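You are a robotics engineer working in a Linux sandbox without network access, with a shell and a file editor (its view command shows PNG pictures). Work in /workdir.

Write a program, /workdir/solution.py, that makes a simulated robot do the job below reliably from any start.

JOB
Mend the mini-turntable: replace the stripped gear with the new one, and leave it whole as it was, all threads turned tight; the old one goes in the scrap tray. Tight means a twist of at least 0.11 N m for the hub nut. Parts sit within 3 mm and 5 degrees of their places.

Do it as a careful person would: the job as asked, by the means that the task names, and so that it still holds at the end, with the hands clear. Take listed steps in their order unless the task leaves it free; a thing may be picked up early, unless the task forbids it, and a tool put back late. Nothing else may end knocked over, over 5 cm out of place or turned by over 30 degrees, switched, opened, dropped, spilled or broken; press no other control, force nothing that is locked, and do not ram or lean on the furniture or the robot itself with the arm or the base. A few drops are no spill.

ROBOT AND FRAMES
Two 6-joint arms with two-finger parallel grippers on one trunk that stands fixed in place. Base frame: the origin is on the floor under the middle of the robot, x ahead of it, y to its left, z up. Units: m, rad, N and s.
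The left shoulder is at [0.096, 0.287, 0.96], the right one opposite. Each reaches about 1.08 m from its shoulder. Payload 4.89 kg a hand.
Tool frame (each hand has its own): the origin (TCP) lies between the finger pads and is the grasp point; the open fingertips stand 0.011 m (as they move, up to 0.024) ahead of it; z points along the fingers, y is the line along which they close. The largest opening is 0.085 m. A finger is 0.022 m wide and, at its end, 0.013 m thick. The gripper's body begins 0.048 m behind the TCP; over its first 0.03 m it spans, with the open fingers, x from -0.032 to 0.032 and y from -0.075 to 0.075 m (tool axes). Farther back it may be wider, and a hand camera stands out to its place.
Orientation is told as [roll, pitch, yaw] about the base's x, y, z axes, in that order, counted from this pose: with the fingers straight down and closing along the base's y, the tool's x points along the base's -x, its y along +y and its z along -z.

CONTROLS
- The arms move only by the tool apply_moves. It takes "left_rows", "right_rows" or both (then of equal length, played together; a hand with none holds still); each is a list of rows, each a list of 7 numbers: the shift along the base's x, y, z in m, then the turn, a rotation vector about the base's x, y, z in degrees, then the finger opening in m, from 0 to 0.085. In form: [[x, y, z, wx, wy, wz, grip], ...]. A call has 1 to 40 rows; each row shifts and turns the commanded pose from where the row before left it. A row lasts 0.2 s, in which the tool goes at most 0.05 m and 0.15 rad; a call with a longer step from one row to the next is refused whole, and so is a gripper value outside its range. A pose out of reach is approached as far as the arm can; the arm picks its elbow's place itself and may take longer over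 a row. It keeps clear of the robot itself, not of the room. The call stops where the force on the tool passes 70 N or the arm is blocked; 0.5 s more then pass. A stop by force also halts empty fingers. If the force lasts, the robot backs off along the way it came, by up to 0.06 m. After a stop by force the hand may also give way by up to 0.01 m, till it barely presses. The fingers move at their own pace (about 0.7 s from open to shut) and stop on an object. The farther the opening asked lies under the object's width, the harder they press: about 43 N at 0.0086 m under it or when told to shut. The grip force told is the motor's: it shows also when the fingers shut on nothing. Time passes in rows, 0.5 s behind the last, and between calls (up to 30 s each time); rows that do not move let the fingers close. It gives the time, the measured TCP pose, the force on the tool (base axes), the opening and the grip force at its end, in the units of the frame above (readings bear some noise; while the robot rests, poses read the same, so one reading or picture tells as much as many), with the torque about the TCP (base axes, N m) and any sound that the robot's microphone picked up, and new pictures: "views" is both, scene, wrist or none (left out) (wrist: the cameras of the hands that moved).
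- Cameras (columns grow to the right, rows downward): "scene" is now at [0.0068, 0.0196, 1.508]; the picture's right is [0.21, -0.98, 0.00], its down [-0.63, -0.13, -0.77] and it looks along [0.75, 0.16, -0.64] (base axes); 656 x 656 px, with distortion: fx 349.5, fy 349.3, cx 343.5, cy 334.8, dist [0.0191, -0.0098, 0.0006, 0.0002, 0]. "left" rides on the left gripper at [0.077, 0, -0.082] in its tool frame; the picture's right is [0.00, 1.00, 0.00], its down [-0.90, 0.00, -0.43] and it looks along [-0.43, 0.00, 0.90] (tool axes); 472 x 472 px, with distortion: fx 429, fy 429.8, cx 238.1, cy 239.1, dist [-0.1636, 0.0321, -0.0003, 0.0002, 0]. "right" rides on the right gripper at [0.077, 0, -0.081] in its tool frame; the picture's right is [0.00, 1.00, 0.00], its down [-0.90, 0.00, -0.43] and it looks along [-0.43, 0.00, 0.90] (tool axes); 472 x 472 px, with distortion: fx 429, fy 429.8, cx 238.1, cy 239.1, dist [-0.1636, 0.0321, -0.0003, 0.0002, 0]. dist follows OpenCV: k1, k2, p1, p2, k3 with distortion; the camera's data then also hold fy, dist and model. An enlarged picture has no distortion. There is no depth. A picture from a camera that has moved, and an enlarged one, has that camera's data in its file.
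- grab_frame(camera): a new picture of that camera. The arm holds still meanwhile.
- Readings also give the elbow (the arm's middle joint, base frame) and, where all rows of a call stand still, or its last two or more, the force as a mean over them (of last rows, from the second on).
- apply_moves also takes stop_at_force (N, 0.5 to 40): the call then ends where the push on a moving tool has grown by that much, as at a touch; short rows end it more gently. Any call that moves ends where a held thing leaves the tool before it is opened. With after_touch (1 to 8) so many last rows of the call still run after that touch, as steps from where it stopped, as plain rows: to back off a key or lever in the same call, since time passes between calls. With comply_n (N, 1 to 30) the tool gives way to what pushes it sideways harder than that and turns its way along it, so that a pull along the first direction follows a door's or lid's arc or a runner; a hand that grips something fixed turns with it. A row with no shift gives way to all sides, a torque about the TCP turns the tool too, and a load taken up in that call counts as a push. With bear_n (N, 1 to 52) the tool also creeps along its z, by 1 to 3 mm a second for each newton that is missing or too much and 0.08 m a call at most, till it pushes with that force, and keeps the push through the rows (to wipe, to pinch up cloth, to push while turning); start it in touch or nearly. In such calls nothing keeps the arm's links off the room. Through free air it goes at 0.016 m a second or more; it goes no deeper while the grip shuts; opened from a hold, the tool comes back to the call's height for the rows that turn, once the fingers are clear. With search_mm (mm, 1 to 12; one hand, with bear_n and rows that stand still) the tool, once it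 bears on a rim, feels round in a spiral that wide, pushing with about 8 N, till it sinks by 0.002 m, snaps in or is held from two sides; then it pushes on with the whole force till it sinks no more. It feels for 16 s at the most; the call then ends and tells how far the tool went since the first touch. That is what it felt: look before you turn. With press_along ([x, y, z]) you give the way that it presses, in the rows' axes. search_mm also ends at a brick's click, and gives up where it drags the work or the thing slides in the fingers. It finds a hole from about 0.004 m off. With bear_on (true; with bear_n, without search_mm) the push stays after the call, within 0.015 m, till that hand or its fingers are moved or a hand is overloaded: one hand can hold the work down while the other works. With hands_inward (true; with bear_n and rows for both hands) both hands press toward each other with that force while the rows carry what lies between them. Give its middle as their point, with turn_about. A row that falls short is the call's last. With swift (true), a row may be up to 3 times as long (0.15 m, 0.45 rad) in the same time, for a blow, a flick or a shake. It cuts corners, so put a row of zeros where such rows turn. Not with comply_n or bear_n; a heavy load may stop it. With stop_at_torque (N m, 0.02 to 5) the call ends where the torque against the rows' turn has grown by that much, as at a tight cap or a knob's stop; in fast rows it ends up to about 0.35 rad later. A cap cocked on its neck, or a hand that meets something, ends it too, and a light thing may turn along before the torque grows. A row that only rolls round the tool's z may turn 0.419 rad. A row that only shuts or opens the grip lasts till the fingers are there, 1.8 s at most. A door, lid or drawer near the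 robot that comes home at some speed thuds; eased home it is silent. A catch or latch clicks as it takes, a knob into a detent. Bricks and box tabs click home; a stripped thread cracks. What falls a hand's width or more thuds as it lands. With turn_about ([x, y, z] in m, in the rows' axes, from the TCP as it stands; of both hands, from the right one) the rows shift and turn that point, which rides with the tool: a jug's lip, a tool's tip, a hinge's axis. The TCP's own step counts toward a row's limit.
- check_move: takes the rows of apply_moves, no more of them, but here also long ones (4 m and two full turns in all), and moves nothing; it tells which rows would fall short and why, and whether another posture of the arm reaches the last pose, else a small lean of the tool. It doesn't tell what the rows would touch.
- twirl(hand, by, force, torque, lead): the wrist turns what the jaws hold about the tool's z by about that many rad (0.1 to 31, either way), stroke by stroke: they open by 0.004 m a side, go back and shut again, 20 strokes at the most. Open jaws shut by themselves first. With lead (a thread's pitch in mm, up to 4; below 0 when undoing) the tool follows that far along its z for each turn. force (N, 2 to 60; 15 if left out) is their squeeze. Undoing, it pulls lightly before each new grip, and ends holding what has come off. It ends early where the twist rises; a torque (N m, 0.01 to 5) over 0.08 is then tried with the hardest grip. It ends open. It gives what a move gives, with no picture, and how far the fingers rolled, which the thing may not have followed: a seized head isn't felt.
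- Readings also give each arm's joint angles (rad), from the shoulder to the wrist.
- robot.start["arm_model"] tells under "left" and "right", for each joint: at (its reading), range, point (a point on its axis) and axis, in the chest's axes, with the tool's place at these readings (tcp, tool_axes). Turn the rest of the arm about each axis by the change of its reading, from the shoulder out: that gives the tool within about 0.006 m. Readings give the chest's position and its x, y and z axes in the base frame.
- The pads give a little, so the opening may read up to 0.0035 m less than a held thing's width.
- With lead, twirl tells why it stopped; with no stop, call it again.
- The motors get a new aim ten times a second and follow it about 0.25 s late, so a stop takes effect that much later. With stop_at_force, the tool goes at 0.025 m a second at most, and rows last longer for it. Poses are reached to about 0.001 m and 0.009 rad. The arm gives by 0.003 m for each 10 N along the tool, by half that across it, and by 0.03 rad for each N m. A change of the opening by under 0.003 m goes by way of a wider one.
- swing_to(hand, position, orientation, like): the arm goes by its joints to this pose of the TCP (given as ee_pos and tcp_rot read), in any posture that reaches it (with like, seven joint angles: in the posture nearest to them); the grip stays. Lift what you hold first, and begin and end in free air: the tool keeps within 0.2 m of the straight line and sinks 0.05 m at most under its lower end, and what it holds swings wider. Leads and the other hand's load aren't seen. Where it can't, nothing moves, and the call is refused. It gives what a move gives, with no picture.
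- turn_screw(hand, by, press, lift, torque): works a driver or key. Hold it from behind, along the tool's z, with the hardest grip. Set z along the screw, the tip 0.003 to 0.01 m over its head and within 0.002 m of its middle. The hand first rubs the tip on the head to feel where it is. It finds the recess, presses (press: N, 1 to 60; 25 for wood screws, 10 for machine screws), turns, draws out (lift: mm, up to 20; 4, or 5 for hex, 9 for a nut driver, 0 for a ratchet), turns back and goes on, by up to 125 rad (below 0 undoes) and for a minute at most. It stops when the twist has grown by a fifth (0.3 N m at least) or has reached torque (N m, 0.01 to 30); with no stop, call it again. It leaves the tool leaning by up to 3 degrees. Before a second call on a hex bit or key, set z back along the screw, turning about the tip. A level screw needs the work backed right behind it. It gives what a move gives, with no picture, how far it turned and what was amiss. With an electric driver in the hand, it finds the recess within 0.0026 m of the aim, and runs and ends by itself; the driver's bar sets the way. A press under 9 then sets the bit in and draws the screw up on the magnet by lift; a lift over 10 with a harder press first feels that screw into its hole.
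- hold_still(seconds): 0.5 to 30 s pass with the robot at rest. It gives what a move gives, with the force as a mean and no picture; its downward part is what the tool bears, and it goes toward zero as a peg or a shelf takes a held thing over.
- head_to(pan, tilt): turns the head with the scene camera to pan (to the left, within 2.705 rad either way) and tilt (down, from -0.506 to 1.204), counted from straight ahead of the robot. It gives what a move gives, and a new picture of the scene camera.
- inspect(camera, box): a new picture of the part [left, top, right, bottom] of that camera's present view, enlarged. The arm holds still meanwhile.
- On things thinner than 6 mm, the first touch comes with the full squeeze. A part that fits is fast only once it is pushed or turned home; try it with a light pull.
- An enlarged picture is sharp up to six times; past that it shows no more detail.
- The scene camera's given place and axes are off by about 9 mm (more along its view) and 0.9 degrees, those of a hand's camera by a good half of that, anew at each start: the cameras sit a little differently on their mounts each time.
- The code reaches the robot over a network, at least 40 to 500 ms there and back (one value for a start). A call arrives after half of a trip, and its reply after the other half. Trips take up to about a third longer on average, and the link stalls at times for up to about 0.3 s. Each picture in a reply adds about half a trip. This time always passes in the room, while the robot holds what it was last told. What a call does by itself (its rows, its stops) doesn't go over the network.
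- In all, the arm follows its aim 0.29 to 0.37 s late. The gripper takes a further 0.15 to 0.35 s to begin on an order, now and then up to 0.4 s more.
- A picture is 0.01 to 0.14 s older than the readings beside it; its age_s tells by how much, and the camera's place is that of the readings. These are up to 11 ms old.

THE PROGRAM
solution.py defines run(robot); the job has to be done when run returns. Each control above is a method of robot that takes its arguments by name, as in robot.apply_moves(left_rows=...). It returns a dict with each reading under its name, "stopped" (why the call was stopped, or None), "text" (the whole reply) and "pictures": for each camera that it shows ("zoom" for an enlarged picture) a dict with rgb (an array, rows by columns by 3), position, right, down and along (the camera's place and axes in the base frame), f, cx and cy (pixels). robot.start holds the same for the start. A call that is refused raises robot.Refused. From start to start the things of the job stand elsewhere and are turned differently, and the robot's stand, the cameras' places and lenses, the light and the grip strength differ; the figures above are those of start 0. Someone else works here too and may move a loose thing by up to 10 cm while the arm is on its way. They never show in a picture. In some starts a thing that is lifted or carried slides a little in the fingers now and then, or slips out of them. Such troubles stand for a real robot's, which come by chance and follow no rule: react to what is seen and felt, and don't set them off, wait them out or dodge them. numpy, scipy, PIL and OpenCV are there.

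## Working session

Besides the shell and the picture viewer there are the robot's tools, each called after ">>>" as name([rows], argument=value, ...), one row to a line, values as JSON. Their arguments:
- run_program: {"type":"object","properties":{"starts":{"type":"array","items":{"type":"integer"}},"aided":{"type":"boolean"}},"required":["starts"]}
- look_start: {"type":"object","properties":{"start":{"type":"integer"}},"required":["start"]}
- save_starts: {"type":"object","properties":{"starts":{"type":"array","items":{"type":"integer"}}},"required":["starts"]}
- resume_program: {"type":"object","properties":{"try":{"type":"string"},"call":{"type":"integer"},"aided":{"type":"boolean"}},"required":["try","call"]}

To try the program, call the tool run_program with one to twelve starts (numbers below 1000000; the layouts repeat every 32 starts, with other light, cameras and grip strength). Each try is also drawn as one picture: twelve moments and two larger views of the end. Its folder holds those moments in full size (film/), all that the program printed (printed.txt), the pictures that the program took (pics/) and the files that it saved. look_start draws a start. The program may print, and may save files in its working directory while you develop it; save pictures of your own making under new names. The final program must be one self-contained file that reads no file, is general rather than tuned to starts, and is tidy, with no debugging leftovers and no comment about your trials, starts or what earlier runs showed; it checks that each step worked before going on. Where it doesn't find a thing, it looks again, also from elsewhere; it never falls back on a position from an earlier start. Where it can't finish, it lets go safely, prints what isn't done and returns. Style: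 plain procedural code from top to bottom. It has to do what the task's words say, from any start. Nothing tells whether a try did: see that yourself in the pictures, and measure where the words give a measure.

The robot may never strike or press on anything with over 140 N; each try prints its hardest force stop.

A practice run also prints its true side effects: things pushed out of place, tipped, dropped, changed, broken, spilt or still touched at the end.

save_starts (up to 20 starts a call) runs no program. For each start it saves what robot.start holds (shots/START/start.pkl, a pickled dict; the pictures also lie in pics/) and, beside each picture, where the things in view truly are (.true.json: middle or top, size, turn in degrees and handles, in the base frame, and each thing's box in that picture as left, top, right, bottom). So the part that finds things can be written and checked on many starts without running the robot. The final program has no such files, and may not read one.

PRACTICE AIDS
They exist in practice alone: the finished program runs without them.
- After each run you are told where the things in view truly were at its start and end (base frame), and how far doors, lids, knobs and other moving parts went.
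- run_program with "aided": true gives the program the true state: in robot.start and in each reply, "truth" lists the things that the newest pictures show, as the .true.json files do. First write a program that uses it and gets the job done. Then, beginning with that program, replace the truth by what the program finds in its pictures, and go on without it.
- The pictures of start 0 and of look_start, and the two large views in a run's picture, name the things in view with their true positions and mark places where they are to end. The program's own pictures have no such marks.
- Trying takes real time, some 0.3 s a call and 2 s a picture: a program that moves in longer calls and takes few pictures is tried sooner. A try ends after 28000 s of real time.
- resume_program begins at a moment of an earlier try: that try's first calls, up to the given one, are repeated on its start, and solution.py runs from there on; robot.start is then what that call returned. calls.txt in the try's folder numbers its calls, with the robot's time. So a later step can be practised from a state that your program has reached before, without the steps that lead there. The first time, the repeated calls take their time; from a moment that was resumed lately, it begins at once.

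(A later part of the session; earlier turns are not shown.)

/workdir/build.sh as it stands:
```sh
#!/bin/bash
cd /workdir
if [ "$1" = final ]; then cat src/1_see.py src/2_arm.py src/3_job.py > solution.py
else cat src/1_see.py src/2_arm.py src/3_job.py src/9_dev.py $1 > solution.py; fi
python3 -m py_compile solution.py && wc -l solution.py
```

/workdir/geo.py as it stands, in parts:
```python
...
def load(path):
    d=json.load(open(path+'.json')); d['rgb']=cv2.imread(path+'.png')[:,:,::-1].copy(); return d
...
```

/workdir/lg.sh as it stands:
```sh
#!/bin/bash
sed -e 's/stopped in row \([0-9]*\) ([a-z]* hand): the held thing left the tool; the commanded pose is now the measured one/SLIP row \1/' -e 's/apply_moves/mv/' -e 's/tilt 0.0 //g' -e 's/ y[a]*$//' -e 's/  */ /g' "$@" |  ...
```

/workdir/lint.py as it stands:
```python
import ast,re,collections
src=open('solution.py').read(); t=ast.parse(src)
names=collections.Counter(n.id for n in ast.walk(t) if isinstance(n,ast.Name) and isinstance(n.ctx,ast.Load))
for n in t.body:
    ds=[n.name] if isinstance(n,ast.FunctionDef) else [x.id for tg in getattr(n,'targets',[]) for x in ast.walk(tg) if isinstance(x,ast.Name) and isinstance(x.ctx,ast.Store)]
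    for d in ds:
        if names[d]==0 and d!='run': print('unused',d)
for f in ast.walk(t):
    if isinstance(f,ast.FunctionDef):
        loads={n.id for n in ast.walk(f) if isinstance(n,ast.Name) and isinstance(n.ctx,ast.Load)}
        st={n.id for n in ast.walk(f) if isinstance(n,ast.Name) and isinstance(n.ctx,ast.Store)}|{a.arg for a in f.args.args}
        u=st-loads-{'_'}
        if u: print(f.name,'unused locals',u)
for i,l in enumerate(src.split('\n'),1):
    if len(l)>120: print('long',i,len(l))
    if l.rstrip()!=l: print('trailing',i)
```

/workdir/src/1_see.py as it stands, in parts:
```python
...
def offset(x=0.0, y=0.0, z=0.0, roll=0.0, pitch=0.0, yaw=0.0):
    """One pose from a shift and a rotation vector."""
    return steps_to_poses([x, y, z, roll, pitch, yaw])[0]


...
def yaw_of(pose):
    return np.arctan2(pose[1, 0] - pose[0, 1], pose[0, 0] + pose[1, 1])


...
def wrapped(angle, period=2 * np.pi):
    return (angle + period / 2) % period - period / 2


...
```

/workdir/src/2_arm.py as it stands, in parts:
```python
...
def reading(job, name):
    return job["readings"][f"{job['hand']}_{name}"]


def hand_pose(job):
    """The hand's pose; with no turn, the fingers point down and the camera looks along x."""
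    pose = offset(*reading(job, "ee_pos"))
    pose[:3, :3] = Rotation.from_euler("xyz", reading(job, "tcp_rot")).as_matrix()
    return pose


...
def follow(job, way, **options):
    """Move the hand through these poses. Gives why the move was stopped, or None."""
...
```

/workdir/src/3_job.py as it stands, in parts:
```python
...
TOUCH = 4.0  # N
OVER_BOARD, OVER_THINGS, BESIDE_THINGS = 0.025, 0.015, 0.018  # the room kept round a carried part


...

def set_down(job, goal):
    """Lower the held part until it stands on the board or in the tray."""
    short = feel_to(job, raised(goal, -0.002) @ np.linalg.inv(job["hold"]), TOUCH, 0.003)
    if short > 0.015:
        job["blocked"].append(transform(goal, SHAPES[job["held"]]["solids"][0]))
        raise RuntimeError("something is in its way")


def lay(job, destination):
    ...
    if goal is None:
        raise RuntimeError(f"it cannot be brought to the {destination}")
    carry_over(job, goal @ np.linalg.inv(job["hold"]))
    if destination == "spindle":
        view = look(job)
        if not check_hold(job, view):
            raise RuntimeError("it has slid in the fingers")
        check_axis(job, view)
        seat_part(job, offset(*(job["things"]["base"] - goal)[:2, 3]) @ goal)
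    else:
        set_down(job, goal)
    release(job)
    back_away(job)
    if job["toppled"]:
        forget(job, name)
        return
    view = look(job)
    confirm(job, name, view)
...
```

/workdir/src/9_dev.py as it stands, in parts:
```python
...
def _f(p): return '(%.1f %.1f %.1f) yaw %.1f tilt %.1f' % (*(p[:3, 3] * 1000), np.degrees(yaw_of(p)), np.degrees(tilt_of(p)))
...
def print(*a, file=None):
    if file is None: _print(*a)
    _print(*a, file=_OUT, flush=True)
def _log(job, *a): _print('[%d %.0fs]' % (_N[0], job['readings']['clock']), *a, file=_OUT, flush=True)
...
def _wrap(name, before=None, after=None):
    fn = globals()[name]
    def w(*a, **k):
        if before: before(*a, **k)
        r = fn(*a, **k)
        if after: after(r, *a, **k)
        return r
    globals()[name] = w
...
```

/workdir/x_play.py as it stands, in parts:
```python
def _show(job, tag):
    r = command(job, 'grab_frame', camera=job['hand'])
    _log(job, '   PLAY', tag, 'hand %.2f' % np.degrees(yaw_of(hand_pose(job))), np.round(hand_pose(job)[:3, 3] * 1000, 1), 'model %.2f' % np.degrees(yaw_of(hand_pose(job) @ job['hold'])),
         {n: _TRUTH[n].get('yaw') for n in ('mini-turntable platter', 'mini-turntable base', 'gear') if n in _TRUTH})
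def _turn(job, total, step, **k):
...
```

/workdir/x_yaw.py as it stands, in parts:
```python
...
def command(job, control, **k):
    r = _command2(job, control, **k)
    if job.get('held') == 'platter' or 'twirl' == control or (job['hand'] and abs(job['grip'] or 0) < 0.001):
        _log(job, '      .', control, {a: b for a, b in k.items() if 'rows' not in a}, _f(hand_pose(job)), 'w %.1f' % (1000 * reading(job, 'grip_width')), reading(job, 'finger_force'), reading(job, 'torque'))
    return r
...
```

```bash
cd /workdir && for d in runs/031_*; do echo == $d; grep -E "PLAY|GEAR after|Trace|Error" $d/log.txt | sed -e "s/mini-turntable //g; s/'stop_at_torque': //; s/  */ /g" | cut -c1-210; done
```

```text
== runs/031_start0
[158 519s] PLAY seated hand -15.18 [794.9 264.6 846.1] model -45.18 {'platter': -45.0, 'base': -45.0, 'gear': 135.0}
[160 524s] PLAY +22 by 0.4 {0.06} stop=True tq [0.0, -0.01, -0.05] hand -7.68 [794.9 264.6 846.1] model -37.68 {'platter': -38.0, 'base': -45.0, 'gear': 138.0}
[162 526s] PLAY -3 by 1.0 {} stop=False tq [0.06, -0.02, -0.01] hand -10.77 [794.7 264.6 846. ] model -40.77 {'platter': -41.0, 'base': -45.0, 'gear': 137.0}
[164 533s] PLAY -22 by 0.4 {0.06} stop=True tq [0.04, -0.01, 0.05] hand -22.52 [794.8 264.8 846. ] model -52.52 {'platter': -52.0, 'base': -45.0, 'gear': 132.0}
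[166 534s] PLAY +3 by 1.0 {} stop=False tq [0.06, 0.02, -0.02] hand -19.37 [794.8 264.8 846. ] model -49.37 {'platter': -49.0, 'base': -45.0, 'gear': 132.0}
[168 536s] PLAY +4 by 1.0 {} stop=False tq [0.0, 0.02, 0.0] hand -15.18 [794.8 264.8 846. ] model -45.18 {'platter': -45.0, 'base': -45.0, 'gear': 132.0}
[170 541s] PLAY +22 by 0.4 {0.1} stop=True tq [0.0, 0.03, -0.04] hand -7.39 [795.2 264.5 846.1] model -37.39 {'platter': -37.0, 'base': -45.0, 'gear': 138.0}
[172 543s] PLAY -3 by 1.0 {} stop=False tq [-0.03, -0.02, 0.03] hand -10.08 [795.1 264.5 846. ] model -40.08 {'platter': -40.0, 'base': -45.0, 'gear': 138.0}
[174 551s] PLAY -22 by 0.4 {0.1} stop=True tq [0.02, 0.01, 0.06] hand -22.80 [795. 264.6 846.5] model -52.80 {'platter': -53.0, 'base': -45.0, 'gear': 132.0}
[176 552s] PLAY +3 by 1.0 {} stop=False tq [0.01, 0.01, 0.02] hand -19.88 [795. 264.5 846.8] model -49.88 {'platter': -50.0, 'base': -45.0, 'gear': 132.0}
[178 554s] PLAY +4 by 1.0 {} stop=False tq [0.0, 0.02, -0.01] hand -15.30 [795. 264.6 846.2] model -45.30 {'platter': -45.0, 'base': -45.0, 'gear': 132.0}
[180 557s] PLAY +22 by 0.8 {0.1} stop=True tq [0.0, -0.02, -0.1] hand -7.22 [795.4 264.3 846.3] model -37.22 {'platter': -37.0, 'base': -45.0, 'gear': 138.0}
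[182 559s] PLAY -3 by 1.0 {} stop=False tq [-0.04, -0.05, 0.0] hand -10.20 [795.3 264.4 846. ] model -40.20 {'platter': -40.0, 'base': -45.0, 'gear': 138.0}
[184 563s] PLAY -22 by 0.8 {0.1} stop=True tq [0.04, -0.03, 0.08] hand -23.03 [795.2 264.4 846.5] model -53.03 {'platter': -53.0, 'base': -45.0, 'gear': 132.0}
[186 565s] PLAY +3 by 1.0 {} stop=False tq [0.02, 0.03, 0.01] hand -20.11 [795.1 264.4 846.7] model -50.11 {'platter': -50.0, 'base': -45.0, 'gear': 133.0}
[188 567s] PLAY +4 by 1.0 {} stop=False tq [0.0, 0.01, -0.02] hand -14.90 [795.2 264.4 846.5] model -44.90 {'platter': -45.0, 'base': -45.0, 'gear': 133.0}
[197 585s] GEAR after TRUE [0.795, 0.264] foot 0.79 yaw 133.0 tilt 0 TRUE [0.795, 0.265] foot 0.765 yaw -45.0 tilt 0 TRUE [0.795, 0.265] foot 0.801 yaw -45.0 tilt 0 TRUE [0.562, 0.386] foot 0.765 yaw -45.0 tilt
== runs/031_start12
[173 572s] PLAY seated hand -15.13 [758.9 229.5 846.3] model -45.13 {'platter': -45.0, 'base': -45.0, 'gear': -45.0}
[175 578s] PLAY +22 by 0.4 {0.06} stop=True tq [-0.02, 0.03, -0.01] hand -7.39 [759.4 229.2 846.3] model -37.39 {'platter': -38.0, 'base': -45.0, 'gear': -42.0}
[177 580s] PLAY -3 by 1.0 {} stop=False tq [0.03, -0.01, -0.03] hand -10.60 [759.3 229.2 846.3] model -40.60 {'platter': -41.0, 'base': -45.0, 'gear': -42.0}
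[179 588s] PLAY -22 by 0.4 {0.06} stop=True tq [0.03, 0.03, 0.06] hand -22.00 [759.5 229.3 846.5] model -52.00 {'platter': -52.0, 'base': -45.0, 'gear': -48.0}
[181 590s] PLAY +3 by 1.0 {} stop=False tq [0.0, 0.01, -0.01] hand -19.02 [759.1 229.7 846.6] model -49.02 {'platter': -49.0, 'base': -45.0, 'gear': -48.0}
[183 593s] PLAY +4 by 1.0 {} stop=False tq [0.0, 0.0, 0.04] hand -14.61 [759.3 229.1 847. ] model -44.61 {'platter': -45.0, 'base': -45.0, 'gear': -47.0}
[185 598s] PLAY +22 by 0.4 {0.1} stop=True tq [-0.01, -0.02, -0.07] hand -7.22 [759.3 229.1 846.6] model -37.22 {'platter': -37.0, 'base': -45.0, 'gear': -42.0}
[187 600s] PLAY -3 by 1.0 {} stop=False tq [0.03, 0.0, 0.0] hand -10.31 [759.4 229.1 846.7] model -40.31 {'platter': -40.0, 'base': -45.0, 'gear': -42.0}
[189 608s] PLAY -22 by 0.4 {0.1} stop=True tq [0.04, 0.01, 0.05] hand -22.29 [759.2 229.2 846.6] model -52.29 {'platter': -52.0, 'base': -45.0, 'gear': -48.0}
[191 610s] PLAY +3 by 1.0 {} stop=False tq [-0.05, -0.04, 0.02] hand -19.42 [759.2 229.2 846.5] model -49.42 {'platter': -50.0, 'base': -45.0, 'gear': -47.0}
[193 613s] PLAY +4 by 1.0 {} stop=False tq [-0.05, -0.01, 0.02] hand -15.01 [759. 229.4 846.4] model -45.01 {'platter': -45.0, 'base': -45.0, 'gear': -47.0}
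[195 616s] PLAY +22 by 0.8 {0.1} stop=True tq [-0.04, -0.03, -0.09] hand -7.39 [759.8 229.2 846.4] model -37.39 {'platter': -38.0, 'base': -45.0, 'gear': -42.0}
[197 619s] PLAY -3 by 1.0 {} stop=False tq [-0.02, 0.05, 0.01] hand -10.37 [759.6 229.7 846.7] model -40.37 {'platter': -40.0, 'base': -45.0, 'gear': -44.0}
[199 623s] PLAY -22 by 0.8 {0.1} stop=True tq [0.0, 0.0, 0.06] hand -22.80 [759.3 229.3 846.8] model -52.80 {'platter': -53.0, 'base': -45.0, 'gear': -48.0}
[201 626s] PLAY +3 by 1.0 {} stop=False tq [0.01, 0.06, -0.01] hand -19.83 [760. 229.6 846.9] model -49.83 {'platter': -50.0, 'base': -45.0, 'gear': -47.0}
[203 628s] PLAY +4 by 1.0 {} stop=False tq [0.0, 0.01, -0.02] hand -15.07 [759.6 229.1 847.2] model -45.07 {'platter': -45.0, 'base': -45.0, 'gear': -47.0}
[214 651s] GEAR after TRUE [0.76, 0.229] foot 0.79 yaw -46.0 tilt 0 TRUE [0.76, 0.229] foot 0.765 yaw -45.0 tilt 0 TRUE [0.76, 0.229] foot 0.801 yaw -45.0 tilt 0 TRUE [0.524, 0.348] foot 0.765 yaw -45.0 tilt 0
== runs/031_start13
[187 665s] PLAY seated hand -14.90 [759.1 158.7 845.3] model -44.90 {'platter': -45.0, 'base': -45.0, 'gear': 15.0}
[189 671s] PLAY +22 by 0.4 {0.06} stop=True tq [0.02, -0.01, -0.04] hand -7.91 [759.5 158.5 845.2] model -37.91 {'platter': -38.0, 'base': -45.0, 'gear': 18.0}
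[191 674s] PLAY -3 by 1.0 {} stop=False tq [0.0, 0.01, 0.0] hand -11.00 [759.5 158.5 845.2] model -41.00 {'platter': -41.0, 'base': -45.0, 'gear': 18.0}
[193 682s] PLAY -22 by 0.4 {0.06} stop=True tq [0.01, -0.03, 0.05] hand -22.80 [759.4 158.9 845.4] model -52.80 {'platter': -52.0, 'base': -45.0, 'gear': 12.0}
[195 684s] PLAY +3 by 1.0 {} stop=False tq [-0.01, -0.02, -0.01] hand -19.71 [759.4 158.9 845.3] model -49.71 {'platter': -49.0, 'base': -45.0, 'gear': 12.0}
[197 687s] PLAY +4 by 1.0 {} stop=False tq [0.01, 0.01, 0.0] hand -15.30 [759.4 158.9 845.5] model -45.30 {'platter': -45.0, 'base': -45.0, 'gear': 12.0}
[199 693s] PLAY +22 by 0.4 {0.1} stop=True tq [0.0, -0.02, -0.06] hand -7.68 [759.6 158.5 845.7] model -37.68 {'platter': -37.0, 'base': -45.0, 'gear': 18.0}
[201 696s] PLAY -3 by 1.0 {} stop=False tq [-0.02, 0.0, -0.04] hand -10.72 [759.3 158.4 845.9] model -40.72 {'platter': -40.0, 'base': -45.0, 'gear': 18.0}
[203 704s] PLAY -22 by 0.4 {0.1} stop=True tq [-0.01, -0.01, 0.03] hand -22.92 [759.1 158.9 846.2] model -52.92 {'platter': -53.0, 'base': -45.0, 'gear': 12.0}
[205 707s] PLAY +3 by 1.0 {} stop=False tq [-0.02, 0.02, 0.01] hand -19.88 [759.3 159.2 846.1] model -49.88 {'platter': -50.0, 'base': -45.0, 'gear': 12.0}
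[207 710s] PLAY +4 by 1.0 {} stop=False tq [-0.02, -0.01, 0.0] hand -15.41 [759.4 159.2 846. ] model -45.41 {'platter': -45.0, 'base': -45.0, 'gear': 12.0}
[209 714s] PLAY +22 by 0.8 {0.1} stop=True tq [0.0, -0.05, -0.04] hand -7.51 [759.7 158.7 846.4] model -37.51 {'platter': -37.0, 'base': -45.0, 'gear': 18.0}
[211 716s] PLAY -3 by 1.0 {} stop=False tq [0.01, 0.01, 0.01] hand -10.72 [759.6 158.8 846.8] model -40.72 {'platter': -40.0, 'base': -45.0, 'gear': 18.0}
[213 722s] PLAY -22 by 0.8 {0.1} stop=True tq [0.0, 0.0, 0.08] hand -23.09 [759.4 159.1 846.3] model -53.09 {'platter': -53.0, 'base': -45.0, 'gear': 12.0}
[215 724s] PLAY +3 by 1.0 {} stop=False tq [0.01, -0.01, 0.0] hand -20.40 [759.4 159.1 846.4] model -50.40 {'platter': -50.0, 'base': -45.0, 'gear': 13.0}
[217 727s] PLAY +4 by 1.0 {} stop=False tq [-0.01, -0.01, 0.01] hand -15.53 [759.7 159. 846.1] model -45.53 {'platter': -45.0, 'base': -45.0, 'gear': 13.0}
[226 749s] GEAR after TRUE [0.76, 0.159] foot 0.79 yaw 13.0 tilt 0 TRUE [0.76, 0.159] foot 0.765 yaw -45.0 tilt 0 TRUE [0.761, 0.159] foot 0.801 yaw -45.0 tilt 0 TRUE [0.527, 0.279] foot 0.765 yaw -45.0 tilt 0
== runs/031_start4
[143 492s] PLAY seated hand 30.48 [ 600.1 -425.2 845.9] model -89.52 {'platter': -90.0, 'base': -90.0, 'gear': 150.0}
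[145 498s] PLAY +22 by 0.4 {0.06} stop=True tq [0.01, -0.03, -0.04] hand 37.30 [ 599.7 -426. 845.9] model -82.70 {'platter': -83.0, 'base': -90.0, 'gear': 153.0}
[147 499s] PLAY -3 by 1.0 {} stop=False tq [-0.01, 0.04, 0.02] hand 34.38 [ 599.7 -425.9 845.9] model -85.62 {'platter': -86.0, 'base': -90.0, 'gear': 153.0}
[149 507s] PLAY -22 by 0.4 {0.06} stop=True tq [0.0, 0.01, 0.05] hand 22.63 [ 599.7 -425.1 845.7] model -97.37 {'platter': -97.0, 'base': -90.0, 'gear': 147.0}
[151 508s] PLAY +3 by 1.0 {} stop=False tq [-0.03, -0.01, -0.01] hand 25.50 [ 599.7 -425.2 845.7] model -94.50 {'platter': -95.0, 'base': -90.0, 'gear': 148.0}
[153 510s] PLAY +4 by 1.0 {} stop=False tq [0.01, 0.0, -0.02] hand 29.91 [ 599.7 -425.3 845.7] model -90.09 {'platter': -90.0, 'base': -90.0, 'gear': 148.0}
[155 515s] PLAY +22 by 0.4 {0.1} stop=True tq [-0.01, 0.02, -0.07] hand 37.82 [ 599.6 -425.6 845.7] model -82.18 {'platter': -82.0, 'base': -90.0, 'gear': 153.0}
[157 517s] PLAY -3 by 1.0 {} stop=False tq [0.0, -0.04, 0.02] hand 34.78 [ 599.3 -425.6 846.4] model -85.22 {'platter': -85.0, 'base': -90.0, 'gear': 153.0}
[159 525s] PLAY -22 by 0.4 {0.1} stop=True tq [-0.02, 0.04, 0.04] hand 22.40 [ 599.6 -425.2 845.8] model -97.60 {'platter': -98.0, 'base': -90.0, 'gear': 147.0}
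[161 526s] PLAY +3 by 1.0 {} stop=False tq [0.01, 0.04, 0.02] hand 25.38 [ 599.5 -425.3 845.8] model -94.62 {'platter': -95.0, 'base': -90.0, 'gear': 147.0}
[163 528s] PLAY +4 by 1.0 {} stop=False tq [-0.04, 0.04, -0.02] hand 29.91 [ 599.5 -425.3 845.8] model -90.09 {'platter': -90.0, 'base': -90.0, 'gear': 147.0}
[165 532s] PLAY +22 by 0.8 {0.1} stop=True tq [0.0, 0.0, -0.07] hand 37.99 [ 599.6 -425.7 845.8] model -82.01 {'platter': -82.0, 'base': -90.0, 'gear': 153.0}
[167 533s] PLAY -3 by 1.0 {} stop=False tq [-0.03, -0.04, -0.02] hand 34.89 [ 599.5 -425.6 845.8] model -85.11 {'platter': -85.0, 'base': -90.0, 'gear': 153.0}
[169 538s] PLAY -22 by 0.8 {0.1} stop=True tq [-0.04, -0.01, 0.07] hand 22.23 [ 599.6 -425.1 845.8] model -97.77 {'platter': -98.0, 'base': -90.0, 'gear': 147.0}
[171 539s] PLAY +3 by 1.0 {} stop=False tq [0.01, 0.02, -0.02] hand 25.21 [ 599.5 -425.1 845.8] model -94.79 {'platter': -95.0, 'base': -90.0, 'gear': 147.0}
[173 541s] PLAY +4 by 1.0 {} stop=False tq [0.0, -0.04, 0.02] hand 29.91 [ 599.5 -425.2 845.8] model -90.09 {'platter': -90.0, 'base': -90.0, 'gear': 147.0}
[183 560s] GEAR after TRUE [0.599, -0.425] foot 0.79 yaw 147.0 tilt 0 TRUE [0.6, -0.425] foot 0.765 yaw -90.0 tilt 0 TRUE [0.6, -0.425] foot 0.801 yaw -90.0 tilt 0 TRUE [0.521, -0.175] foot 0.765 yaw -90.0 tilt
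```

```bash
cd /workdir && python3 - <<'E'
p='src/3_job.py'
import glob
for p in glob.glob('src/[123]_*.py'):
    s=open(p).read()
    if 'def set_down(job, goal):' not in s: continue
    print(p)
    s=s.replace('''def set_down(job, goal):''','''def turn_part(job, by, **options):
    """Turn the held part slowly about its own axis. Gives why that was stopped, or None."""
    part, grip = job["aim"] @ job["hold"], np.linalg.inv(job["hold"])
    turns = np.linspace(0, by, int(abs(by) / 0.012) + 2)[1:]
    return follow(job, [part @ offset(yaw=turn) @ grip for turn in turns], **options)


def centre_platter(job):
    """Feel for both ends of the seated platter's play, which no picture shows, and leave it midway.

    On the way back it goes past the middle, to bring the gear to the middle of its own play.
    """
    ends = []
    for way in (1, -1):
        if not turn_part(job, way * np.radians(22), stop_at_torque=0.1):
            raise RuntimeError("it does not engage the gear")
        ends.append(yaw_of(hand_pose(job)))
        turn_part(job, -way * SOCKET_PLAY)
    turn_part(job, wrapped(ends[0] - ends[1]) / 2)
    turn_part(job, -SOCKET_PLAY)


def set_down(job, goal):''')
    old='''        seat_part(job, offset(*(job["things"]["base"] - goal)[:2, 3]) @ goal)
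'''
    assert old in s
    s=s.replace(old,old+'''        if name == "platter":
            centre_platter(job)
''')
    old='''OVER_BOARD, OVER_THINGS, BESIDE_THINGS = 0.025, 0.015, 0.018  # the room kept round a carried part
'''
    assert old in s
    s=s.replace(old,old+'''SOCKET_PLAY = np.radians(4.5)  # of the platter on the gear's hub, to either side
''')
    open(p,'w').write(s)
E
cat > x_centre.py <<'E'


# force a wrong belief about the platter's turn, and log the outcome
_rng = np.random.default_rng()
_seat = seat_part
def seat_part(job, seat):
    if job['held'] == 'platter':
        job['hold'] = job['hold'] @ offset(yaw=np.radians(_rng.choice([-25, -12, -6, -4, 4, 6, 12, 25])))
        _log(job, 'PLAY wrong hold', _f(job['hold']))
    _seat(job, seat)
def _show(job, tag):
    command(job, 'grab_frame', camera=job['hand'])
    _log(job, '   PLAY', tag, 'hand %.2f' % np.degrees(yaw_of(hand_pose(job))), {n: _TRUTH[n].get('yaw') for n in ('mini-turntable platter', 'mini-turntable base', 'gear') if n in _TRUTH})
_wrap('centre_platter', before=lambda job: _show(job, 'seated'), after=lambda r, job: _show(job, 'centred'))
_wrap('turn_part', after=lambda r, job, by, **k: _log(job, '   PLAY turned %.1f' % np.degrees(by), bool(r), 'hand %.2f' % np.degrees(yaw_of(hand_pose(job))), reading(job, 'torque'), reading(job, 'wrist_force')))
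E
./build.sh final && python3 lint.py; ./build.sh x_centre.py
```

```text
src/3_job.py
1610 solution.py
1686 solution.py
```

>>> run_program(starts=[1,2,5,6,16,19,22,31], aided=true)

```text
start 1: the program ran to its end; ended at 890 s after 226 calls; force stops 0; side effects: none; picture: runs/032_start1/film.png
truly, at the start (base frame, m): gear middle [0.874, -0.085, 0.781], turned 144.0 degrees; mini-turntable platter middle [0.796, 0.124, 0.826], turned -45.0 degrees; hub nut middle [0.796, 0.124, 0.844], turned -45.0 degrees; scrap tray top [0.99, -0.071, 0.769], turned -45.0 degrees; mini-turntable base middle [0.796, 0.124, 0.807], turned -45.0 degrees; repair board middle [0.781, 0.109, 0.756], turned -45.0 degrees
truly, at the end (base frame, m): mini-turntable platter middle [0.795, 0.124, 0.826], turned -45.0 degrees; hub nut middle [0.795, 0.123, 0.844], turned 148.0 degrees; stripped gear middle [0.988, -0.07, 0.785], turned -135.0 degrees; scrap tray top [0.99, -0.071, 0.769], turned -45.0 degrees
Done: the new gear is in, the hub nut is tight and the stripped gear lies in the scrap tray.
real 1436 s, cpu 61 s, calls 226

start 2: the program ran to its end; ended at 818 s after 218 calls; force stops 0; side effects: none; picture: runs/032_start2/film.png
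truly, at the start (base frame, m): gear middle [0.703, 0.116, 0.781], turned 148.0 degrees; mini-turntable platter middle [0.76, 0.23, 0.826], turned -45.0 degrees; hub nut middle [0.76, 0.23, 0.844], turned -45.0 degrees; scrap tray top [0.955, 0.035, 0.769], turned -45.0 degrees; yellow painting t-shirt middle [0.629, 0.724, 0.784]
truly, at the end (base frame, m): mini-turntable platter middle [0.76, 0.23, 0.826], turned -45.0 degrees; hub nut middle [0.76, 0.23, 0.844], turned 174.0 degrees; stripped gear middle [0.956, 0.035, 0.785], turned 75.0 degrees; scrap tray top [0.955, 0.035, 0.769], turned -45.0 degrees
Done: the new gear is in, the hub nut is tight and the stripped gear lies in the scrap tray.
real 1333 s, cpu 53 s, calls 218

start 5: the program ran to its end; ended at 761 s after 219 calls; force stops 0; side effects: none; picture: runs/032_start5/film.png
truly, at the start (base frame, m): gear middle [0.427, -0.433, 0.781], turned -14.0 degrees; mini-turntable platter middle [0.55, -0.425, 0.826], turned -90.0 degrees; hub nut middle [0.55, -0.425, 0.844], turned -90.0 degrees; scrap tray top [0.518, -0.622, 0.769], turned -79.0 degrees; scrap tray middle [0.518, -0.622, 0.776], turned -79.0 degrees; mini-turntable base middle [0.55, -0.425, 0.807], turned -90.0 degrees; repair board middle [0.53, -0.425, 0.756], turned -90.0 degrees; yellow painting t-shirt middle [0.807, 0.018, 0.784]
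truly, at the end (base frame, m): mini-turntable platter middle [0.55, -0.425, 0.826], turned -90.0 degrees; hub nut middle [0.55, -0.425, 0.844], turned 130.0 degrees; stripped gear middle [0.516, -0.624, 0.785], turned -78.0 degrees; scrap tray top [0.518, -0.622, 0.769], turned -79.0 degrees; mini-turntable base middle [0.55, -0.425, 0.807], turned -90.0 degrees; repair board middle [0.53, -0.425, 0.756], turned -90.0 degrees; scrap tray middle [0.518, -0.622, 0.776], turned -79.0 degrees; top tool cabinet drawer middle [0.719, 0.6, 0.872], slid to 0.0 (shut 0.0, open 0.375)
truly, parts that move: top tool cabinet drawer slides from 0 (shut) to 375 (open) mm: 0 at the start, 0 to 0 on the way, 0 at the end
Done: the new gear is in, the hub nut is tight and the stripped gear lies in the scrap tray.
real 1311 s, cpu 43 s, calls 219

start 6: the program ran to its end; ended at 800 s after 210 calls; force stops 0; side effects: none; picture: runs/032_start6/film.png
truly, at the start (base frame, m): gear middle [0.769, -0.101, 0.781], turned -1.0 degrees; mini-turntable platter middle [0.796, 0.053, 0.826], turned -45.0 degrees; hub nut middle [0.796, 0.053, 0.844], turned -45.0 degrees; scrap tray top [0.88, -0.166, 0.769], turned -109.0 degrees; yellow painting t-shirt middle [0.664, 0.547, 0.784]; scrap tray middle [0.88, -0.166, 0.776], turned -109.0 degrees
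truly, at the end (base frame, m): mini-turntable platter middle [0.795, 0.053, 0.826], turned -45.0 degrees; hub nut middle [0.795, 0.053, 0.844], turned 158.0 degrees; stripped gear middle [0.881, -0.164, 0.785], turned 161.0 degrees; scrap tray top [0.88, -0.166, 0.769], turned -109.0 degrees; yellow painting t-shirt middle [0.664, 0.547, 0.784]
Done: the new gear is in, the hub nut is tight and the stripped gear lies in the scrap tray.
real 1337 s, cpu 51 s, calls 210

start 16: the program ran to its end; ended at 1028 s after 292 calls; force stops 0; side effects: none; picture: runs/032_start16/film.png
truly, at the start (base frame, m): gear middle [0.458, -0.487, 0.781], turned -157.0 degrees; mini-turntable platter middle [0.6, -0.375, 0.826], turned -90.0 degrees; hub nut middle [0.6, -0.375, 0.844], turned -90.0 degrees; scrap tray top [0.611, -0.525, 0.769], turned 9.0 degrees; scrap tray middle [0.611, -0.525, 0.776], turned 9.0 degrees; mini-turntable base middle [0.6, -0.375, 0.807], turned -90.0 degrees; repair board middle [0.58, -0.375, 0.756], turned -90.0 degrees
truly, at the end (base frame, m): mini-turntable platter middle [0.599, -0.375, 0.826], turned -83.0 degrees; hub nut middle [0.6, -0.375, 0.844], turned -1.0 degrees; stripped gear middle [0.609, -0.526, 0.785], turned -81.0 degrees; scrap tray top [0.611, -0.525, 0.769], turned 9.0 degrees; mini-turntable base middle [0.6, -0.375, 0.807], turned -90.0 degrees; repair board middle [0.58, -0.375, 0.756], turned -90.0 degrees; scrap tray middle [0.611, -0.525, 0.776], turned 9.0 degrees
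nut: it slipped out of the fingers; trying again
Done: the new gear is in, the hub nut is tight and the stripped gear lies in the scrap tray.
real 1848 s, cpu 90 s, calls 292

start 19: the program ran to its end; ended at 1056 s after 285 calls; force stops 0; side effects: none; picture: runs/032_start19/film.png
truly, at the start (base frame, m): gear middle [0.846, -0.103, 0.781], turned -135.0 degrees; mini-turntable platter middle [0.866, 0.053, 0.826], turned -45.0 degrees; hub nut middle [0.866, 0.053, 0.844], turned -45.0 degrees; scrap tray top [1.061, -0.142, 0.769], turned -45.0 degrees; yellow painting t-shirt middle [0.735, 0.547, 0.784]; mini-turntable base middle [0.866, 0.053, 0.807], turned -45.0 degrees; repair board middle [0.852, 0.039, 0.756], turned -45.0 degrees
truly, at the end (base frame, m): mini-turntable platter middle [0.866, 0.052, 0.826], turned -45.0 degrees; hub nut middle [0.866, 0.053, 0.844], turned -104.0 degrees; stripped gear middle [1.06, -0.144, 0.785], turned -45.0 degrees; scrap tray top [1.061, -0.142, 0.769], turned -45.0 degrees
old gear: the fingers did not get hold of it; trying again
Done: the new gear is in, the hub nut is tight and the stripped gear lies in the scrap tray.
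real 1705 s, cpu 100 s, calls 285

start 22: the program ran to its end; ended at 810 s after 236 calls; force stops 0; side effects: none; picture: runs/032_start22/film.png
truly, at the start (base frame, m): gear middle [0.785, 0.085, 0.781], turned 44.0 degrees; mini-turntable platter middle [0.831, 0.23, 0.826], turned -45.0 degrees; hub nut middle [0.831, 0.23, 0.844], turned -45.0 degrees; scrap tray top [0.965, 0.131, 0.769], turned 47.0 degrees; yellow painting t-shirt middle [0.7, 0.724, 0.784]
truly, at the end (base frame, m): mini-turntable platter middle [0.831, 0.229, 0.826], turned -45.0 degrees; hub nut middle [0.831, 0.229, 0.844], turned 173.0 degrees; stripped gear middle [0.967, 0.132, 0.785], turned 167.0 degrees; scrap tray top [0.965, 0.131, 0.769], turned 47.0 degrees
Done: the new gear is in, the hub nut is tight and the stripped gear lies in the scrap tray.
real 1382 s, cpu 46 s, calls 236

start 31: the program ran to its end; ended at 796 s after 213 calls; force stops 0; side effects: none; picture: runs/032_start31/film.png
truly, at the start (base frame, m): gear middle [0.812, -0.068, 0.781], turned 82.0 degrees; mini-turntable platter middle [0.76, 0.088, 0.826], turned -45.0 degrees; hub nut middle [0.76, 0.088, 0.844], turned -45.0 degrees; scrap tray top [0.955, -0.106, 0.769], turned -45.0 degrees; mini-turntable base middle [0.76, 0.088, 0.807], turned -45.0 degrees; repair board middle [0.746, 0.074, 0.756], turned -45.0 degrees
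truly, at the end (base frame, m): mini-turntable platter middle [0.76, 0.088, 0.826], turned -45.0 degrees; hub nut middle [0.76, 0.088, 0.844], turned 157.0 degrees; stripped gear middle [0.955, -0.108, 0.785], turned 45.0 degrees; scrap tray top [0.955, -0.106, 0.769], turned -45.0 degrees; yellow painting t-shirt middle [0.629, 0.583, 0.784]
Done: the new gear is in, the hub nut is tight and the stripped gear lies in the scrap tray.
real 1319 s, cpu 55 s, calls 213
```

```bash
cd /workdir; for d in runs/032_*; do echo == $d; grep -E "PLAY|Trace|Error" $d/log.txt | sed -e "s/mini-turntable //g; s/  */ /g" | cut -c1-150; done
```

```text
== runs/032_start1
[178 624s] PLAY wrong hold (-0.1 0.2 -30.4) yaw -26.0 tilt 0.0
[182 637s] PLAY seated hand -18.68 {'platter': -49.0, 'base': -45.0, 'gear': 134.0}
[183 642s] PLAY turned 22.0 True hand -6.99 [-0.01, 0.02, -0.12] [0.2, -0.7, -0.5]
[184 645s] PLAY turned -4.5 False hand -11.17 [0.0, 0.01, -0.01] [0.4, 0.2, -1.9]
[185 649s] PLAY turned -22.0 True hand -22.52 [0.02, -0.03, 0.06] [-0.4, 0.2, -0.7]
[186 652s] PLAY turned 4.5 False hand -18.11 [0.0, 0.04, 0.03] [1.0, -0.4, -1.5]
[187 656s] PLAY turned 7.8 False hand -10.08 [0.0, 0.0, -0.01] [0.7, -1.4, -1.6]
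[188 658s] PLAY turned -4.5 False hand -14.61 [0.03, 0.02, 0.0] [0.7, 0.6, -1.4]
[189 658s] PLAY centred hand -14.61 {'platter': -45.0, 'base': -45.0, 'gear': 136.0}
== runs/032_start16
[148 505s] PLAY wrong hold (-0.4 0.1 -29.8) yaw -95.0 tilt 0.0
[192 622s] PLAY seated hand 25.38 {'platter': -94.0, 'base': -90.0, 'gear': -151.0}
[193 627s] PLAY turned 22.0 True hand 37.59 [0.0, -0.02, -0.1] [-0.2, 0.0, 0.0]
[194 630s] PLAY turned -4.5 False hand 33.23 [0.01, 0.0, 0.0] [0.3, -0.4, -0.9]
[195 634s] PLAY turned -22.0 True hand 22.12 [-0.01, 0.01, 0.07] [1.0, 0.4, 0.5]
[196 636s] PLAY turned 4.5 False hand 26.30 [-0.01, 0.02, -0.01] [-0.1, -1.1, -1.1]
[197 640s] PLAY turned 7.7 False hand 33.98 [0.02, 0.03, -0.03] [-0.3, 0.0, -1.2]
[198 642s] PLAY turned -4.5 False hand 29.68 [0.0, -0.01, -0.01] [0.1, 0.5, -0.9]
[199 642s] PLAY centred hand 29.68 {'platter': -90.0, 'base': -90.0, 'gear': -149.0}
== runs/032_start19
[231 779s] PLAY wrong hold (0.1 -0.0 -31.1) yaw -36.0 tilt 0.0
[235 794s] PLAY seated hand -8.88 {'platter': -39.0, 'base': -45.0, 'gear': -103.0}
[236 796s] PLAY turned 22.0 True hand -7.39 [0.01, 0.01, -0.06] [0.7, -1.3, 0.2]
[237 799s] PLAY turned -4.5 False hand -11.80 [0.03, -0.03, 0.02] [0.4, -0.1, 0.3]
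[238 804s] PLAY turned -22.0 True hand -22.97 [0.0, 0.04, 0.09] [-0.3, 1.1, 0.1]
[239 806s] PLAY turned 4.5 False hand -18.51 [-0.01, -0.01, -0.04] [0.1, 0.0, 0.3]
[240 810s] PLAY turned 7.8 False hand -10.77 [-0.02, -0.03, 0.01] [0.2, 0.5, 0.3]
[241 813s] PLAY turned -4.5 False hand -15.30 [-0.03, 0.01, -0.03] [-1.7, 1.2, -0.9]
[242 813s] PLAY centred hand -15.30 {'platter': -45.0, 'base': -45.0, 'gear': -104.0}
== runs/032_start2
[168 554s] PLAY wrong hold (0.7 0.2 -30.3) yaw -36.0 tilt 0.0
[172 567s] PLAY seated hand -10.08 {'platter': -40.0, 'base': -45.0, 'gear': 137.0}
[173 570s] PLAY turned 22.0 True hand -7.39 [-0.02, 0.01, -0.03] [0.9, 0.7, 0.4]
[174 572s] PLAY turned -4.5 False hand -11.69 [-0.01, 0.0, 0.0] [-0.1, 0.4, 0.4]
[175 576s] PLAY turned -22.0 True hand -23.32 [0.04, 0.0, 0.12] [-0.1, 1.1, -0.7]
[176 579s] PLAY turned 4.5 False hand -18.79 [0.01, 0.0, -0.02] [0.3, 0.2, -0.9]
[177 583s] PLAY turned 8.0 False hand -10.83 [-0.01, 0.0, -0.04] [0.0, 0.6, -0.9]
[178 585s] PLAY turned -4.5 False hand -15.01 [0.02, 0.03, 0.05] [-0.8, -0.6, -1.8]
[179 585s] PLAY centred hand -15.01 {'platter': -45.0, 'base': -45.0, 'gear': 136.0}
== runs/032_start22
[176 534s] PLAY wrong hold (-0.2 -0.1 -32.3) yaw -26.0 tilt 0.0
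[189 568s] PLAY seated hand -16.79 {'platter': -47.0, 'base': -45.0, 'gear': 74.0}
[190 572s] PLAY turned 22.0 True hand -7.28 [0.02, 0.03, -0.06] [-0.9, 0.0, 0.4]
[191 574s] PLAY turned -4.5 False hand -11.69 [0.04, -0.02, 0.0] [0.3, 1.4, -0.3]
[192 579s] PLAY turned -22.0 True hand -22.69 [-0.01, -0.02, 0.08] [0.0, 0.8, -0.8]
[193 581s] PLAY turned 4.5 False hand -18.39 [-0.01, -0.02, 0.01] [-0.4, -0.2, -0.2]
[194 584s] PLAY turned 7.7 False hand -10.83 [-0.04, 0.01, -0.01] [0.2, -3.8, -0.2]
[195 587s] PLAY turned -4.5 False hand -14.90 [-0.04, 0.0, -0.02] [-0.3, 0.7, -2.3]
[196 587s] PLAY centred hand -14.90 {'platter': -45.0, 'base': -45.0, 'gear': 76.0}
== runs/032_start31
[164 540s] PLAY wrong hold (-0.5 0.0 -30.0) yaw -34.0 tilt 0.0
[168 552s] PLAY seated hand -11.80 {'platter': -41.0, 'base': -45.0, 'gear': 76.0}
[169 555s] PLAY turned 22.0 True hand -7.62 [0.02, 0.03, -0.08] [0.0, -0.4, 0.5]
[170 557s] PLAY turned -4.5 False hand -11.92 [0.0, 0.0, 0.03] [-1.2, -0.1, 0.1]
[171 561s] PLAY turned -22.0 True hand -23.32 [0.0, -0.01, 0.07] [-0.6, -1.8, 0.3]
[172 564s] PLAY turned 4.5 False hand -18.91 [-0.02, -0.01, -0.02] [2.7, -0.7, -0.4]
[173 567s] PLAY turned 7.8 False hand -10.89 [-0.02, -0.04, 0.02] [0.3, 0.0, 0.4]
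[174 570s] PLAY turned -4.5 False hand -15.18 [-0.01, 0.0, 0.01] [0.2, -0.6, -0.3]
[175 570s] PLAY centred hand -15.18 {'platter': -45.0, 'base': -45.0, 'gear': 75.0}
== runs/032_start5
[166 509s] PLAY wrong hold (0.1 0.2 -29.7) yaw -114.0 tilt 0.0
[170 522s] PLAY seated hand 24.41 {'platter': -96.0, 'base': -90.0, 'gear': 28.0}
[171 528s] PLAY turned 22.0 True hand 37.87 [0.03, 0.02, -0.1] [0.0, 0.2, -0.3]
[172 530s] PLAY turned -4.5 False hand 33.40 [-0.01, -0.03, 0.01] [0.6, 0.4, 0.5]
[173 534s] PLAY turned -22.0 True hand 22.63 [0.02, -0.01, 0.05] [0.2, 1.7, 0.0]
[174 536s] PLAY turned 4.5 False hand 27.27 [-0.05, 0.0, 0.0] [-0.5, 0.1, -0.9]
[175 540s] PLAY turned 7.6 False hand 34.72 [-0.01, -0.03, -0.01] [1.5, -0.4, 0.5]
[176 542s] PLAY turned -4.5 False hand 30.42 [0.02, -0.01, -0.01] [0.5, 0.0, -1.0]
[177 542s] PLAY centred hand 30.42 {'platter': -90.0, 'base': -90.0, 'gear': 31.0}
== runs/032_start6
[154 522s] PLAY wrong hold (-0.9 0.1 -29.6) yaw -26.0 tilt 0.0
[167 558s] PLAY seated hand -15.81 {'platter': -52.0, 'base': -45.0, 'gear': 12.0}
[168 563s] PLAY turned 22.0 True hand -1.09 [0.02, -0.02, -0.08] [0.2, 0.6, -0.2]
[169 566s] PLAY turned -4.5 False hand -5.50 [-0.01, 0.01, 0.03] [-0.5, 0.6, -0.2]
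[170 570s] PLAY turned -22.0 True hand -16.79 [-0.04, -0.02, 0.09] [-0.4, 0.1, -0.8]
[171 572s] PLAY turned 4.5 False hand -12.49 [0.02, -0.02, -0.02] [0.6, -0.5, 0.0]
[172 576s] PLAY turned 7.8 False hand -4.70 [0.01, 0.01, 0.02] [0.7, -0.7, 1.0]
[173 578s] PLAY turned -4.5 False hand -9.00 [0.0, 0.02, 0.0] [0.0, 0.4, -1.1]
[174 578s] PLAY centred hand -9.00 {'platter': -45.0, 'base': -45.0, 'gear': 15.0}
```

```bash
cd /workdir && ./lg.sh runs/032_start16/log.txt | awk '/PLAY centred/{p=1} p' | cut -c1-190; python3 - <<'E'
import glob,pickle
for f in sorted(glob.glob('runs/032_start16/cam_*.pkl')):
    n=int(f[-7:-4])
    if n>=199:
        _,t,_=pickle.load(open(f,'rb'))
        print(n,{x['name']:(x.get('yaw'),x.get('centre'),x.get('tilt')) for x in t or [] if 'platter' in x['name'] or 'nut' in x['name']})
E
```

```text
[199 642s] PLAY centred hand 29.68 {'mini-turntable platter': -90.0, 'mini-turntable base': -90.0, 'gear': -149.0}
[199 642s] release (599.3 -375.0 816.3) yaw -65.3 tilt 0.3 [0.1, 0.5, -0.9]
[203 647s] confirm platter True (599.4 -375.1 815.1) yaw -65.3 q[0.84] TRUE [0.599, -0.375] foot 0.815 yaw -90.0 tilt 0
[203 647s] CARRY nut spindle
[205 649s] confirm nut True (696.3 -175.5 765.3) yaw 150.0 q[0.86] TRUE [0.696, -0.175] foot 0.765 yaw 30.0 tilt 0
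[209 657s] shut right (696.7 -176.2 791.2) yaw 29.7 tilt 0.3 w 24.2 27.8
nut: it slipped out of the fingers; trying again
[214 668s] FALLEN nut (600.2 -376.1 864.9) yaw -90.4 tilt 0.3
 any way (627.6 -355.5 819.7) yaw 173.6 tilt 11.6 0.83 
[221 684s] found nut (630.3 -354.9 833.5) yaw 12.1 tilt 168.4 TRUE [0.63, -0.355] foot 0.82 yaw 103.0 tilt 179
[225 704s] shut right (623.0 -360.1 846.9) yaw 12.2 tilt 29.6 w 23.7 27.2
[228 715s] mv (700.2 -183.1 790.4) yaw -60.1 tilt 45.9 w 23.7 TOUCH [0.0, 0.0, 1.0] aim (701.2 -185.1 813.5) 
[228 715s] release (694.7 -173.7 779.1) yaw -59.9 tilt 93.8 [0.0, 0.0, 1.0]
[231 719s] FALLEN nut (694.7 -173.7 765.3) yaw -59.9 tilt 0.0
 any way (696.3 -172.5 768.1) yaw -61.2 tilt 24.4 0.4 
 any way (695.6 -177.0 778.0) yaw -14.1 tilt 85.8 0.83 
[238 734s] found nut (695.6 -177.0 778.0) yaw -60.6 tilt 85.8 TRUE [0.693, -0.172] foot 0.763 yaw 29.0 tilt 90
[242 766s] shut right (688.5 -165.4 790.9) yaw -60.6 tilt 14.2 w 23.7 28.1
[245 774s] mv (700.6 -185.7 789.4) yaw -60.3 tilt 45.8 w 23.7 TOUCH [0.6, 1.2, 1.1] aim (701.3 -185.5 814.4) 
[245 774s] release (698.4 -181.8 771.2) yaw -60.4 tilt 25.6 [0.6, 1.2, 1.1]
[248 779s] FALLEN nut (698.4 -181.8 765.3) yaw -60.4 tilt 0.0
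 any way (699.2 -182.2 765.5) yaw -172.7 tilt 1.5 0.91 
[255 794s] found nut (699.2 -182.2 765.5) yaw -60.4 TRUE [0.699, -0.182] foot 0.765 yaw 19.0 tilt 0
[257 811s] confirm nut True (698.5 -182.3 765.5) yaw -60.4 q[0.88] TRUE [0.699, -0.182] foot 0.765 yaw 19.0 tilt 0
[261 819s] shut right (699.2 -182.4 791.6) yaw 29.7 tilt 0.3 w 23.7 27.4
[264 825s] hold was (-0.5 -0.0 -26.1) yaw -90.0 tilt 0.0
[264 825s] hold True (-0.5 0.2 -26.1) yaw -90.0 q[0.92, 0.92] => (600.1 -374.1 864.2) yaw -90.2 tilt 0.2 TRUE [0.6, -0.374] foot 0.863 yaw -11.0 tilt 2
[264 825s] axis (599.5 -374.9 765.3) yaw -90.1 q[0.82] TRUE [0.6, -0.375] foot 0.765 yaw -90.0 tilt 0
[268 832s] mv (599.9 -375.8 874.3) yaw -0.1 tilt 0.1 w 23.7 TOUCH [0.3, 2.5, -1.0] aim (599.9 -375.2 880.4) 
[269 838s] mv (599.7 -375.3 869.5) yaw -0.0 tilt 0.9 w 23.7 SPIRAL it sank and bears again, or is held from two [0.8, -0.1, 0.1] aim (599.9 -375.8 874.3) 
[269 838s] release (599.6 -375.2 843.4) yaw -90.0 tilt 0.9 [0.8, -0.1, 0.1]
[273 842s] axis (599.3 -375.4 765.3) yaw -90.1 q[0.84] TRUE [0.6, -0.375] foot 0.765 yaw -90.0 tilt 0
[273 842s] confirm nut True (599.3 -375.4 844.0) yaw -90.0 q[0.95] TRUE [0.6, -0.375] foot 0.843 yaw -12.0 tilt 0
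[273 842s] TIGHTEN
[275 844s] axis (599.4 -375.3 765.3) yaw -90.1 q[0.84] TRUE [0.6, -0.375] foot 0.765 yaw -90.0 tilt 0
[275 844s] confirm nut True (599.4 -375.3 844.0) yaw -90.0 q[0.93] TRUE [0.6, -0.375] foot 0.843 yaw -12.0 tilt 0
[279 904s] twirl (599.7 -375.3 867.1) yaw -77.1 tilt 1.0 w 35.7 13.998 None [-1.0, -0.1, 0.4] aim (598.9 -374.9 869.4) 
[281 961s] twirl (599.7 -374.7 866.1) yaw -77.1 tilt 0.8 w 37.0 13.998 None [0.6, 0.1, -0.6] aim (599.4 -375.1 867.3) 
[283 1014s] twirl (599.3 -375.2 865.0) yaw -12.7 tilt 0.5 w 36.7 9.704 the twist at the wrist rose to the torque asked for [-0.5, -1.0, -0.1] aim (599.7 -375.6 865.4) 
[286 1017s] axis (599.5 -375.2 765.3) yaw -90.1 q[0.86] TRUE [0.6, -0.375] foot 0.765 yaw -90.0 tilt 0
[286 1017s] confirm nut True (599.9 -375.0 837.3) yaw -90.0 q[0.92] TRUE [0.6, -0.375] foot 0.837 yaw -1.0 tilt 0
[289 1022s] confirm tray True (611.6 -524.6 765.3) yaw -171.0 q[0.87] TRUE [0.611, -0.525] foot 0.765 yaw 9.0 tilt 0
[289 1022s] confirm old gear True (610.1 -526.2 769.3) yaw -81.1 q[0.67] TRUE [0.609, -0.526] foot 0.769 yaw -81.0 tilt 0
[289 1022s] CARRY old gear tray
Done: the new gear is in, the hub nut is tight and the stripped gear lies in the scrap tray.
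real 1848 s, cpu 90 s, calls 292
199 {'mini-turntable platter': (-90.0, [0.599, -0.375, 0.827], 0), 'hub nut': (30.0, [0.696, -0.175, 0.772], 0)}
203 {'mini-turntable platter': (-90.0, [0.599, -0.375, 0.826], 0), 'hub nut': (30.0, [0.696, -0.175, 0.772], 0)}
205 {'mini-turntable platter': (-90.0, [0.599, -0.375, 0.826], 0), 'hub nut': (30.0, [0.696, -0.175, 0.772], 0)}
217 {'mini-turntable platter': (-90.0, [0.599, -0.375, 0.826], 1), 'hub nut': (103.0, [0.63, -0.355, 0.827], 179)}
219 {'mini-turntable platter': (-90.0, [0.599, -0.375, 0.826], 1), 'hub nut': (103.0, [0.63, -0.355, 0.827], 179)}
221 {'mini-turntable platter': (-90.0, [0.599, -0.375, 0.826], 1), 'hub nut': (103.0, [0.63, -0.355, 0.827], 179)}
234 {'mini-turntable platter': (-83.0, [0.599, -0.375, 0.826], 0), 'hub nut': (29.0, [0.693, -0.172, 0.777], 90)}
236 {'mini-turntable platter': (-83.0, [0.599, -0.375, 0.826], 0), 'hub nut': (29.0, [0.693, -0.172, 0.777], 90)}
238 {'mini-turntable platter': (-83.0, [0.599, -0.375, 0.826], 0), 'hub nut': (29.0, [0.693, -0.172, 0.777], 90)}
251 {'mini-turntable platter': (-83.0, [0.599, -0.375, 0.826], 0), 'hub nut': (19.0, [0.699, -0.182, 0.772], 0)}
253 {'mini-turntable platter': (-83.0, [0.599, -0.375, 0.826], 0), 'hub nut': (19.0, [0.699, -0.182, 0.772], 0)}
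255 {'mini-turntable platter': (-83.0, [0.599, -0.375, 0.826], 0), 'hub nut': (19.0, [0.699, -0.182, 0.772], 0)}
257 {'mini-turntable platter': (-83.0, [0.599, -0.375, 0.826], 0), 'hub nut': (19.0, [0.699, -0.182, 0.772], 0)}
264 {'mini-turntable platter': (-83.0, [0.599, -0.375, 0.826], 0), 'hub nut': (-11.0, [0.6, -0.374, 0.871], 2)}
273 {'mini-turntable platter': (-83.0, [0.599, -0.375, 0.826], 0), 'hub nut': (-12.0, [0.6, -0.375, 0.85], 0)}
275 {'mini-turntable platter': (-83.0, [0.599, -0.375, 0.826], 0), 'hub nut': (-12.0, [0.6, -0.375, 0.85], 0)}
286 {'mini-turntable platter': (-83.0, [0.599, -0.375, 0.826], 0), 'hub nut': (-1.0, [0.6, -0.375, 0.844], 0)}
289 {'mini-turntable platter': (-83.0, [0.599, -0.375, 0.826], 0), 'hub nut': (-1.0, [0.6, -0.375, 0.844], 0)}
```

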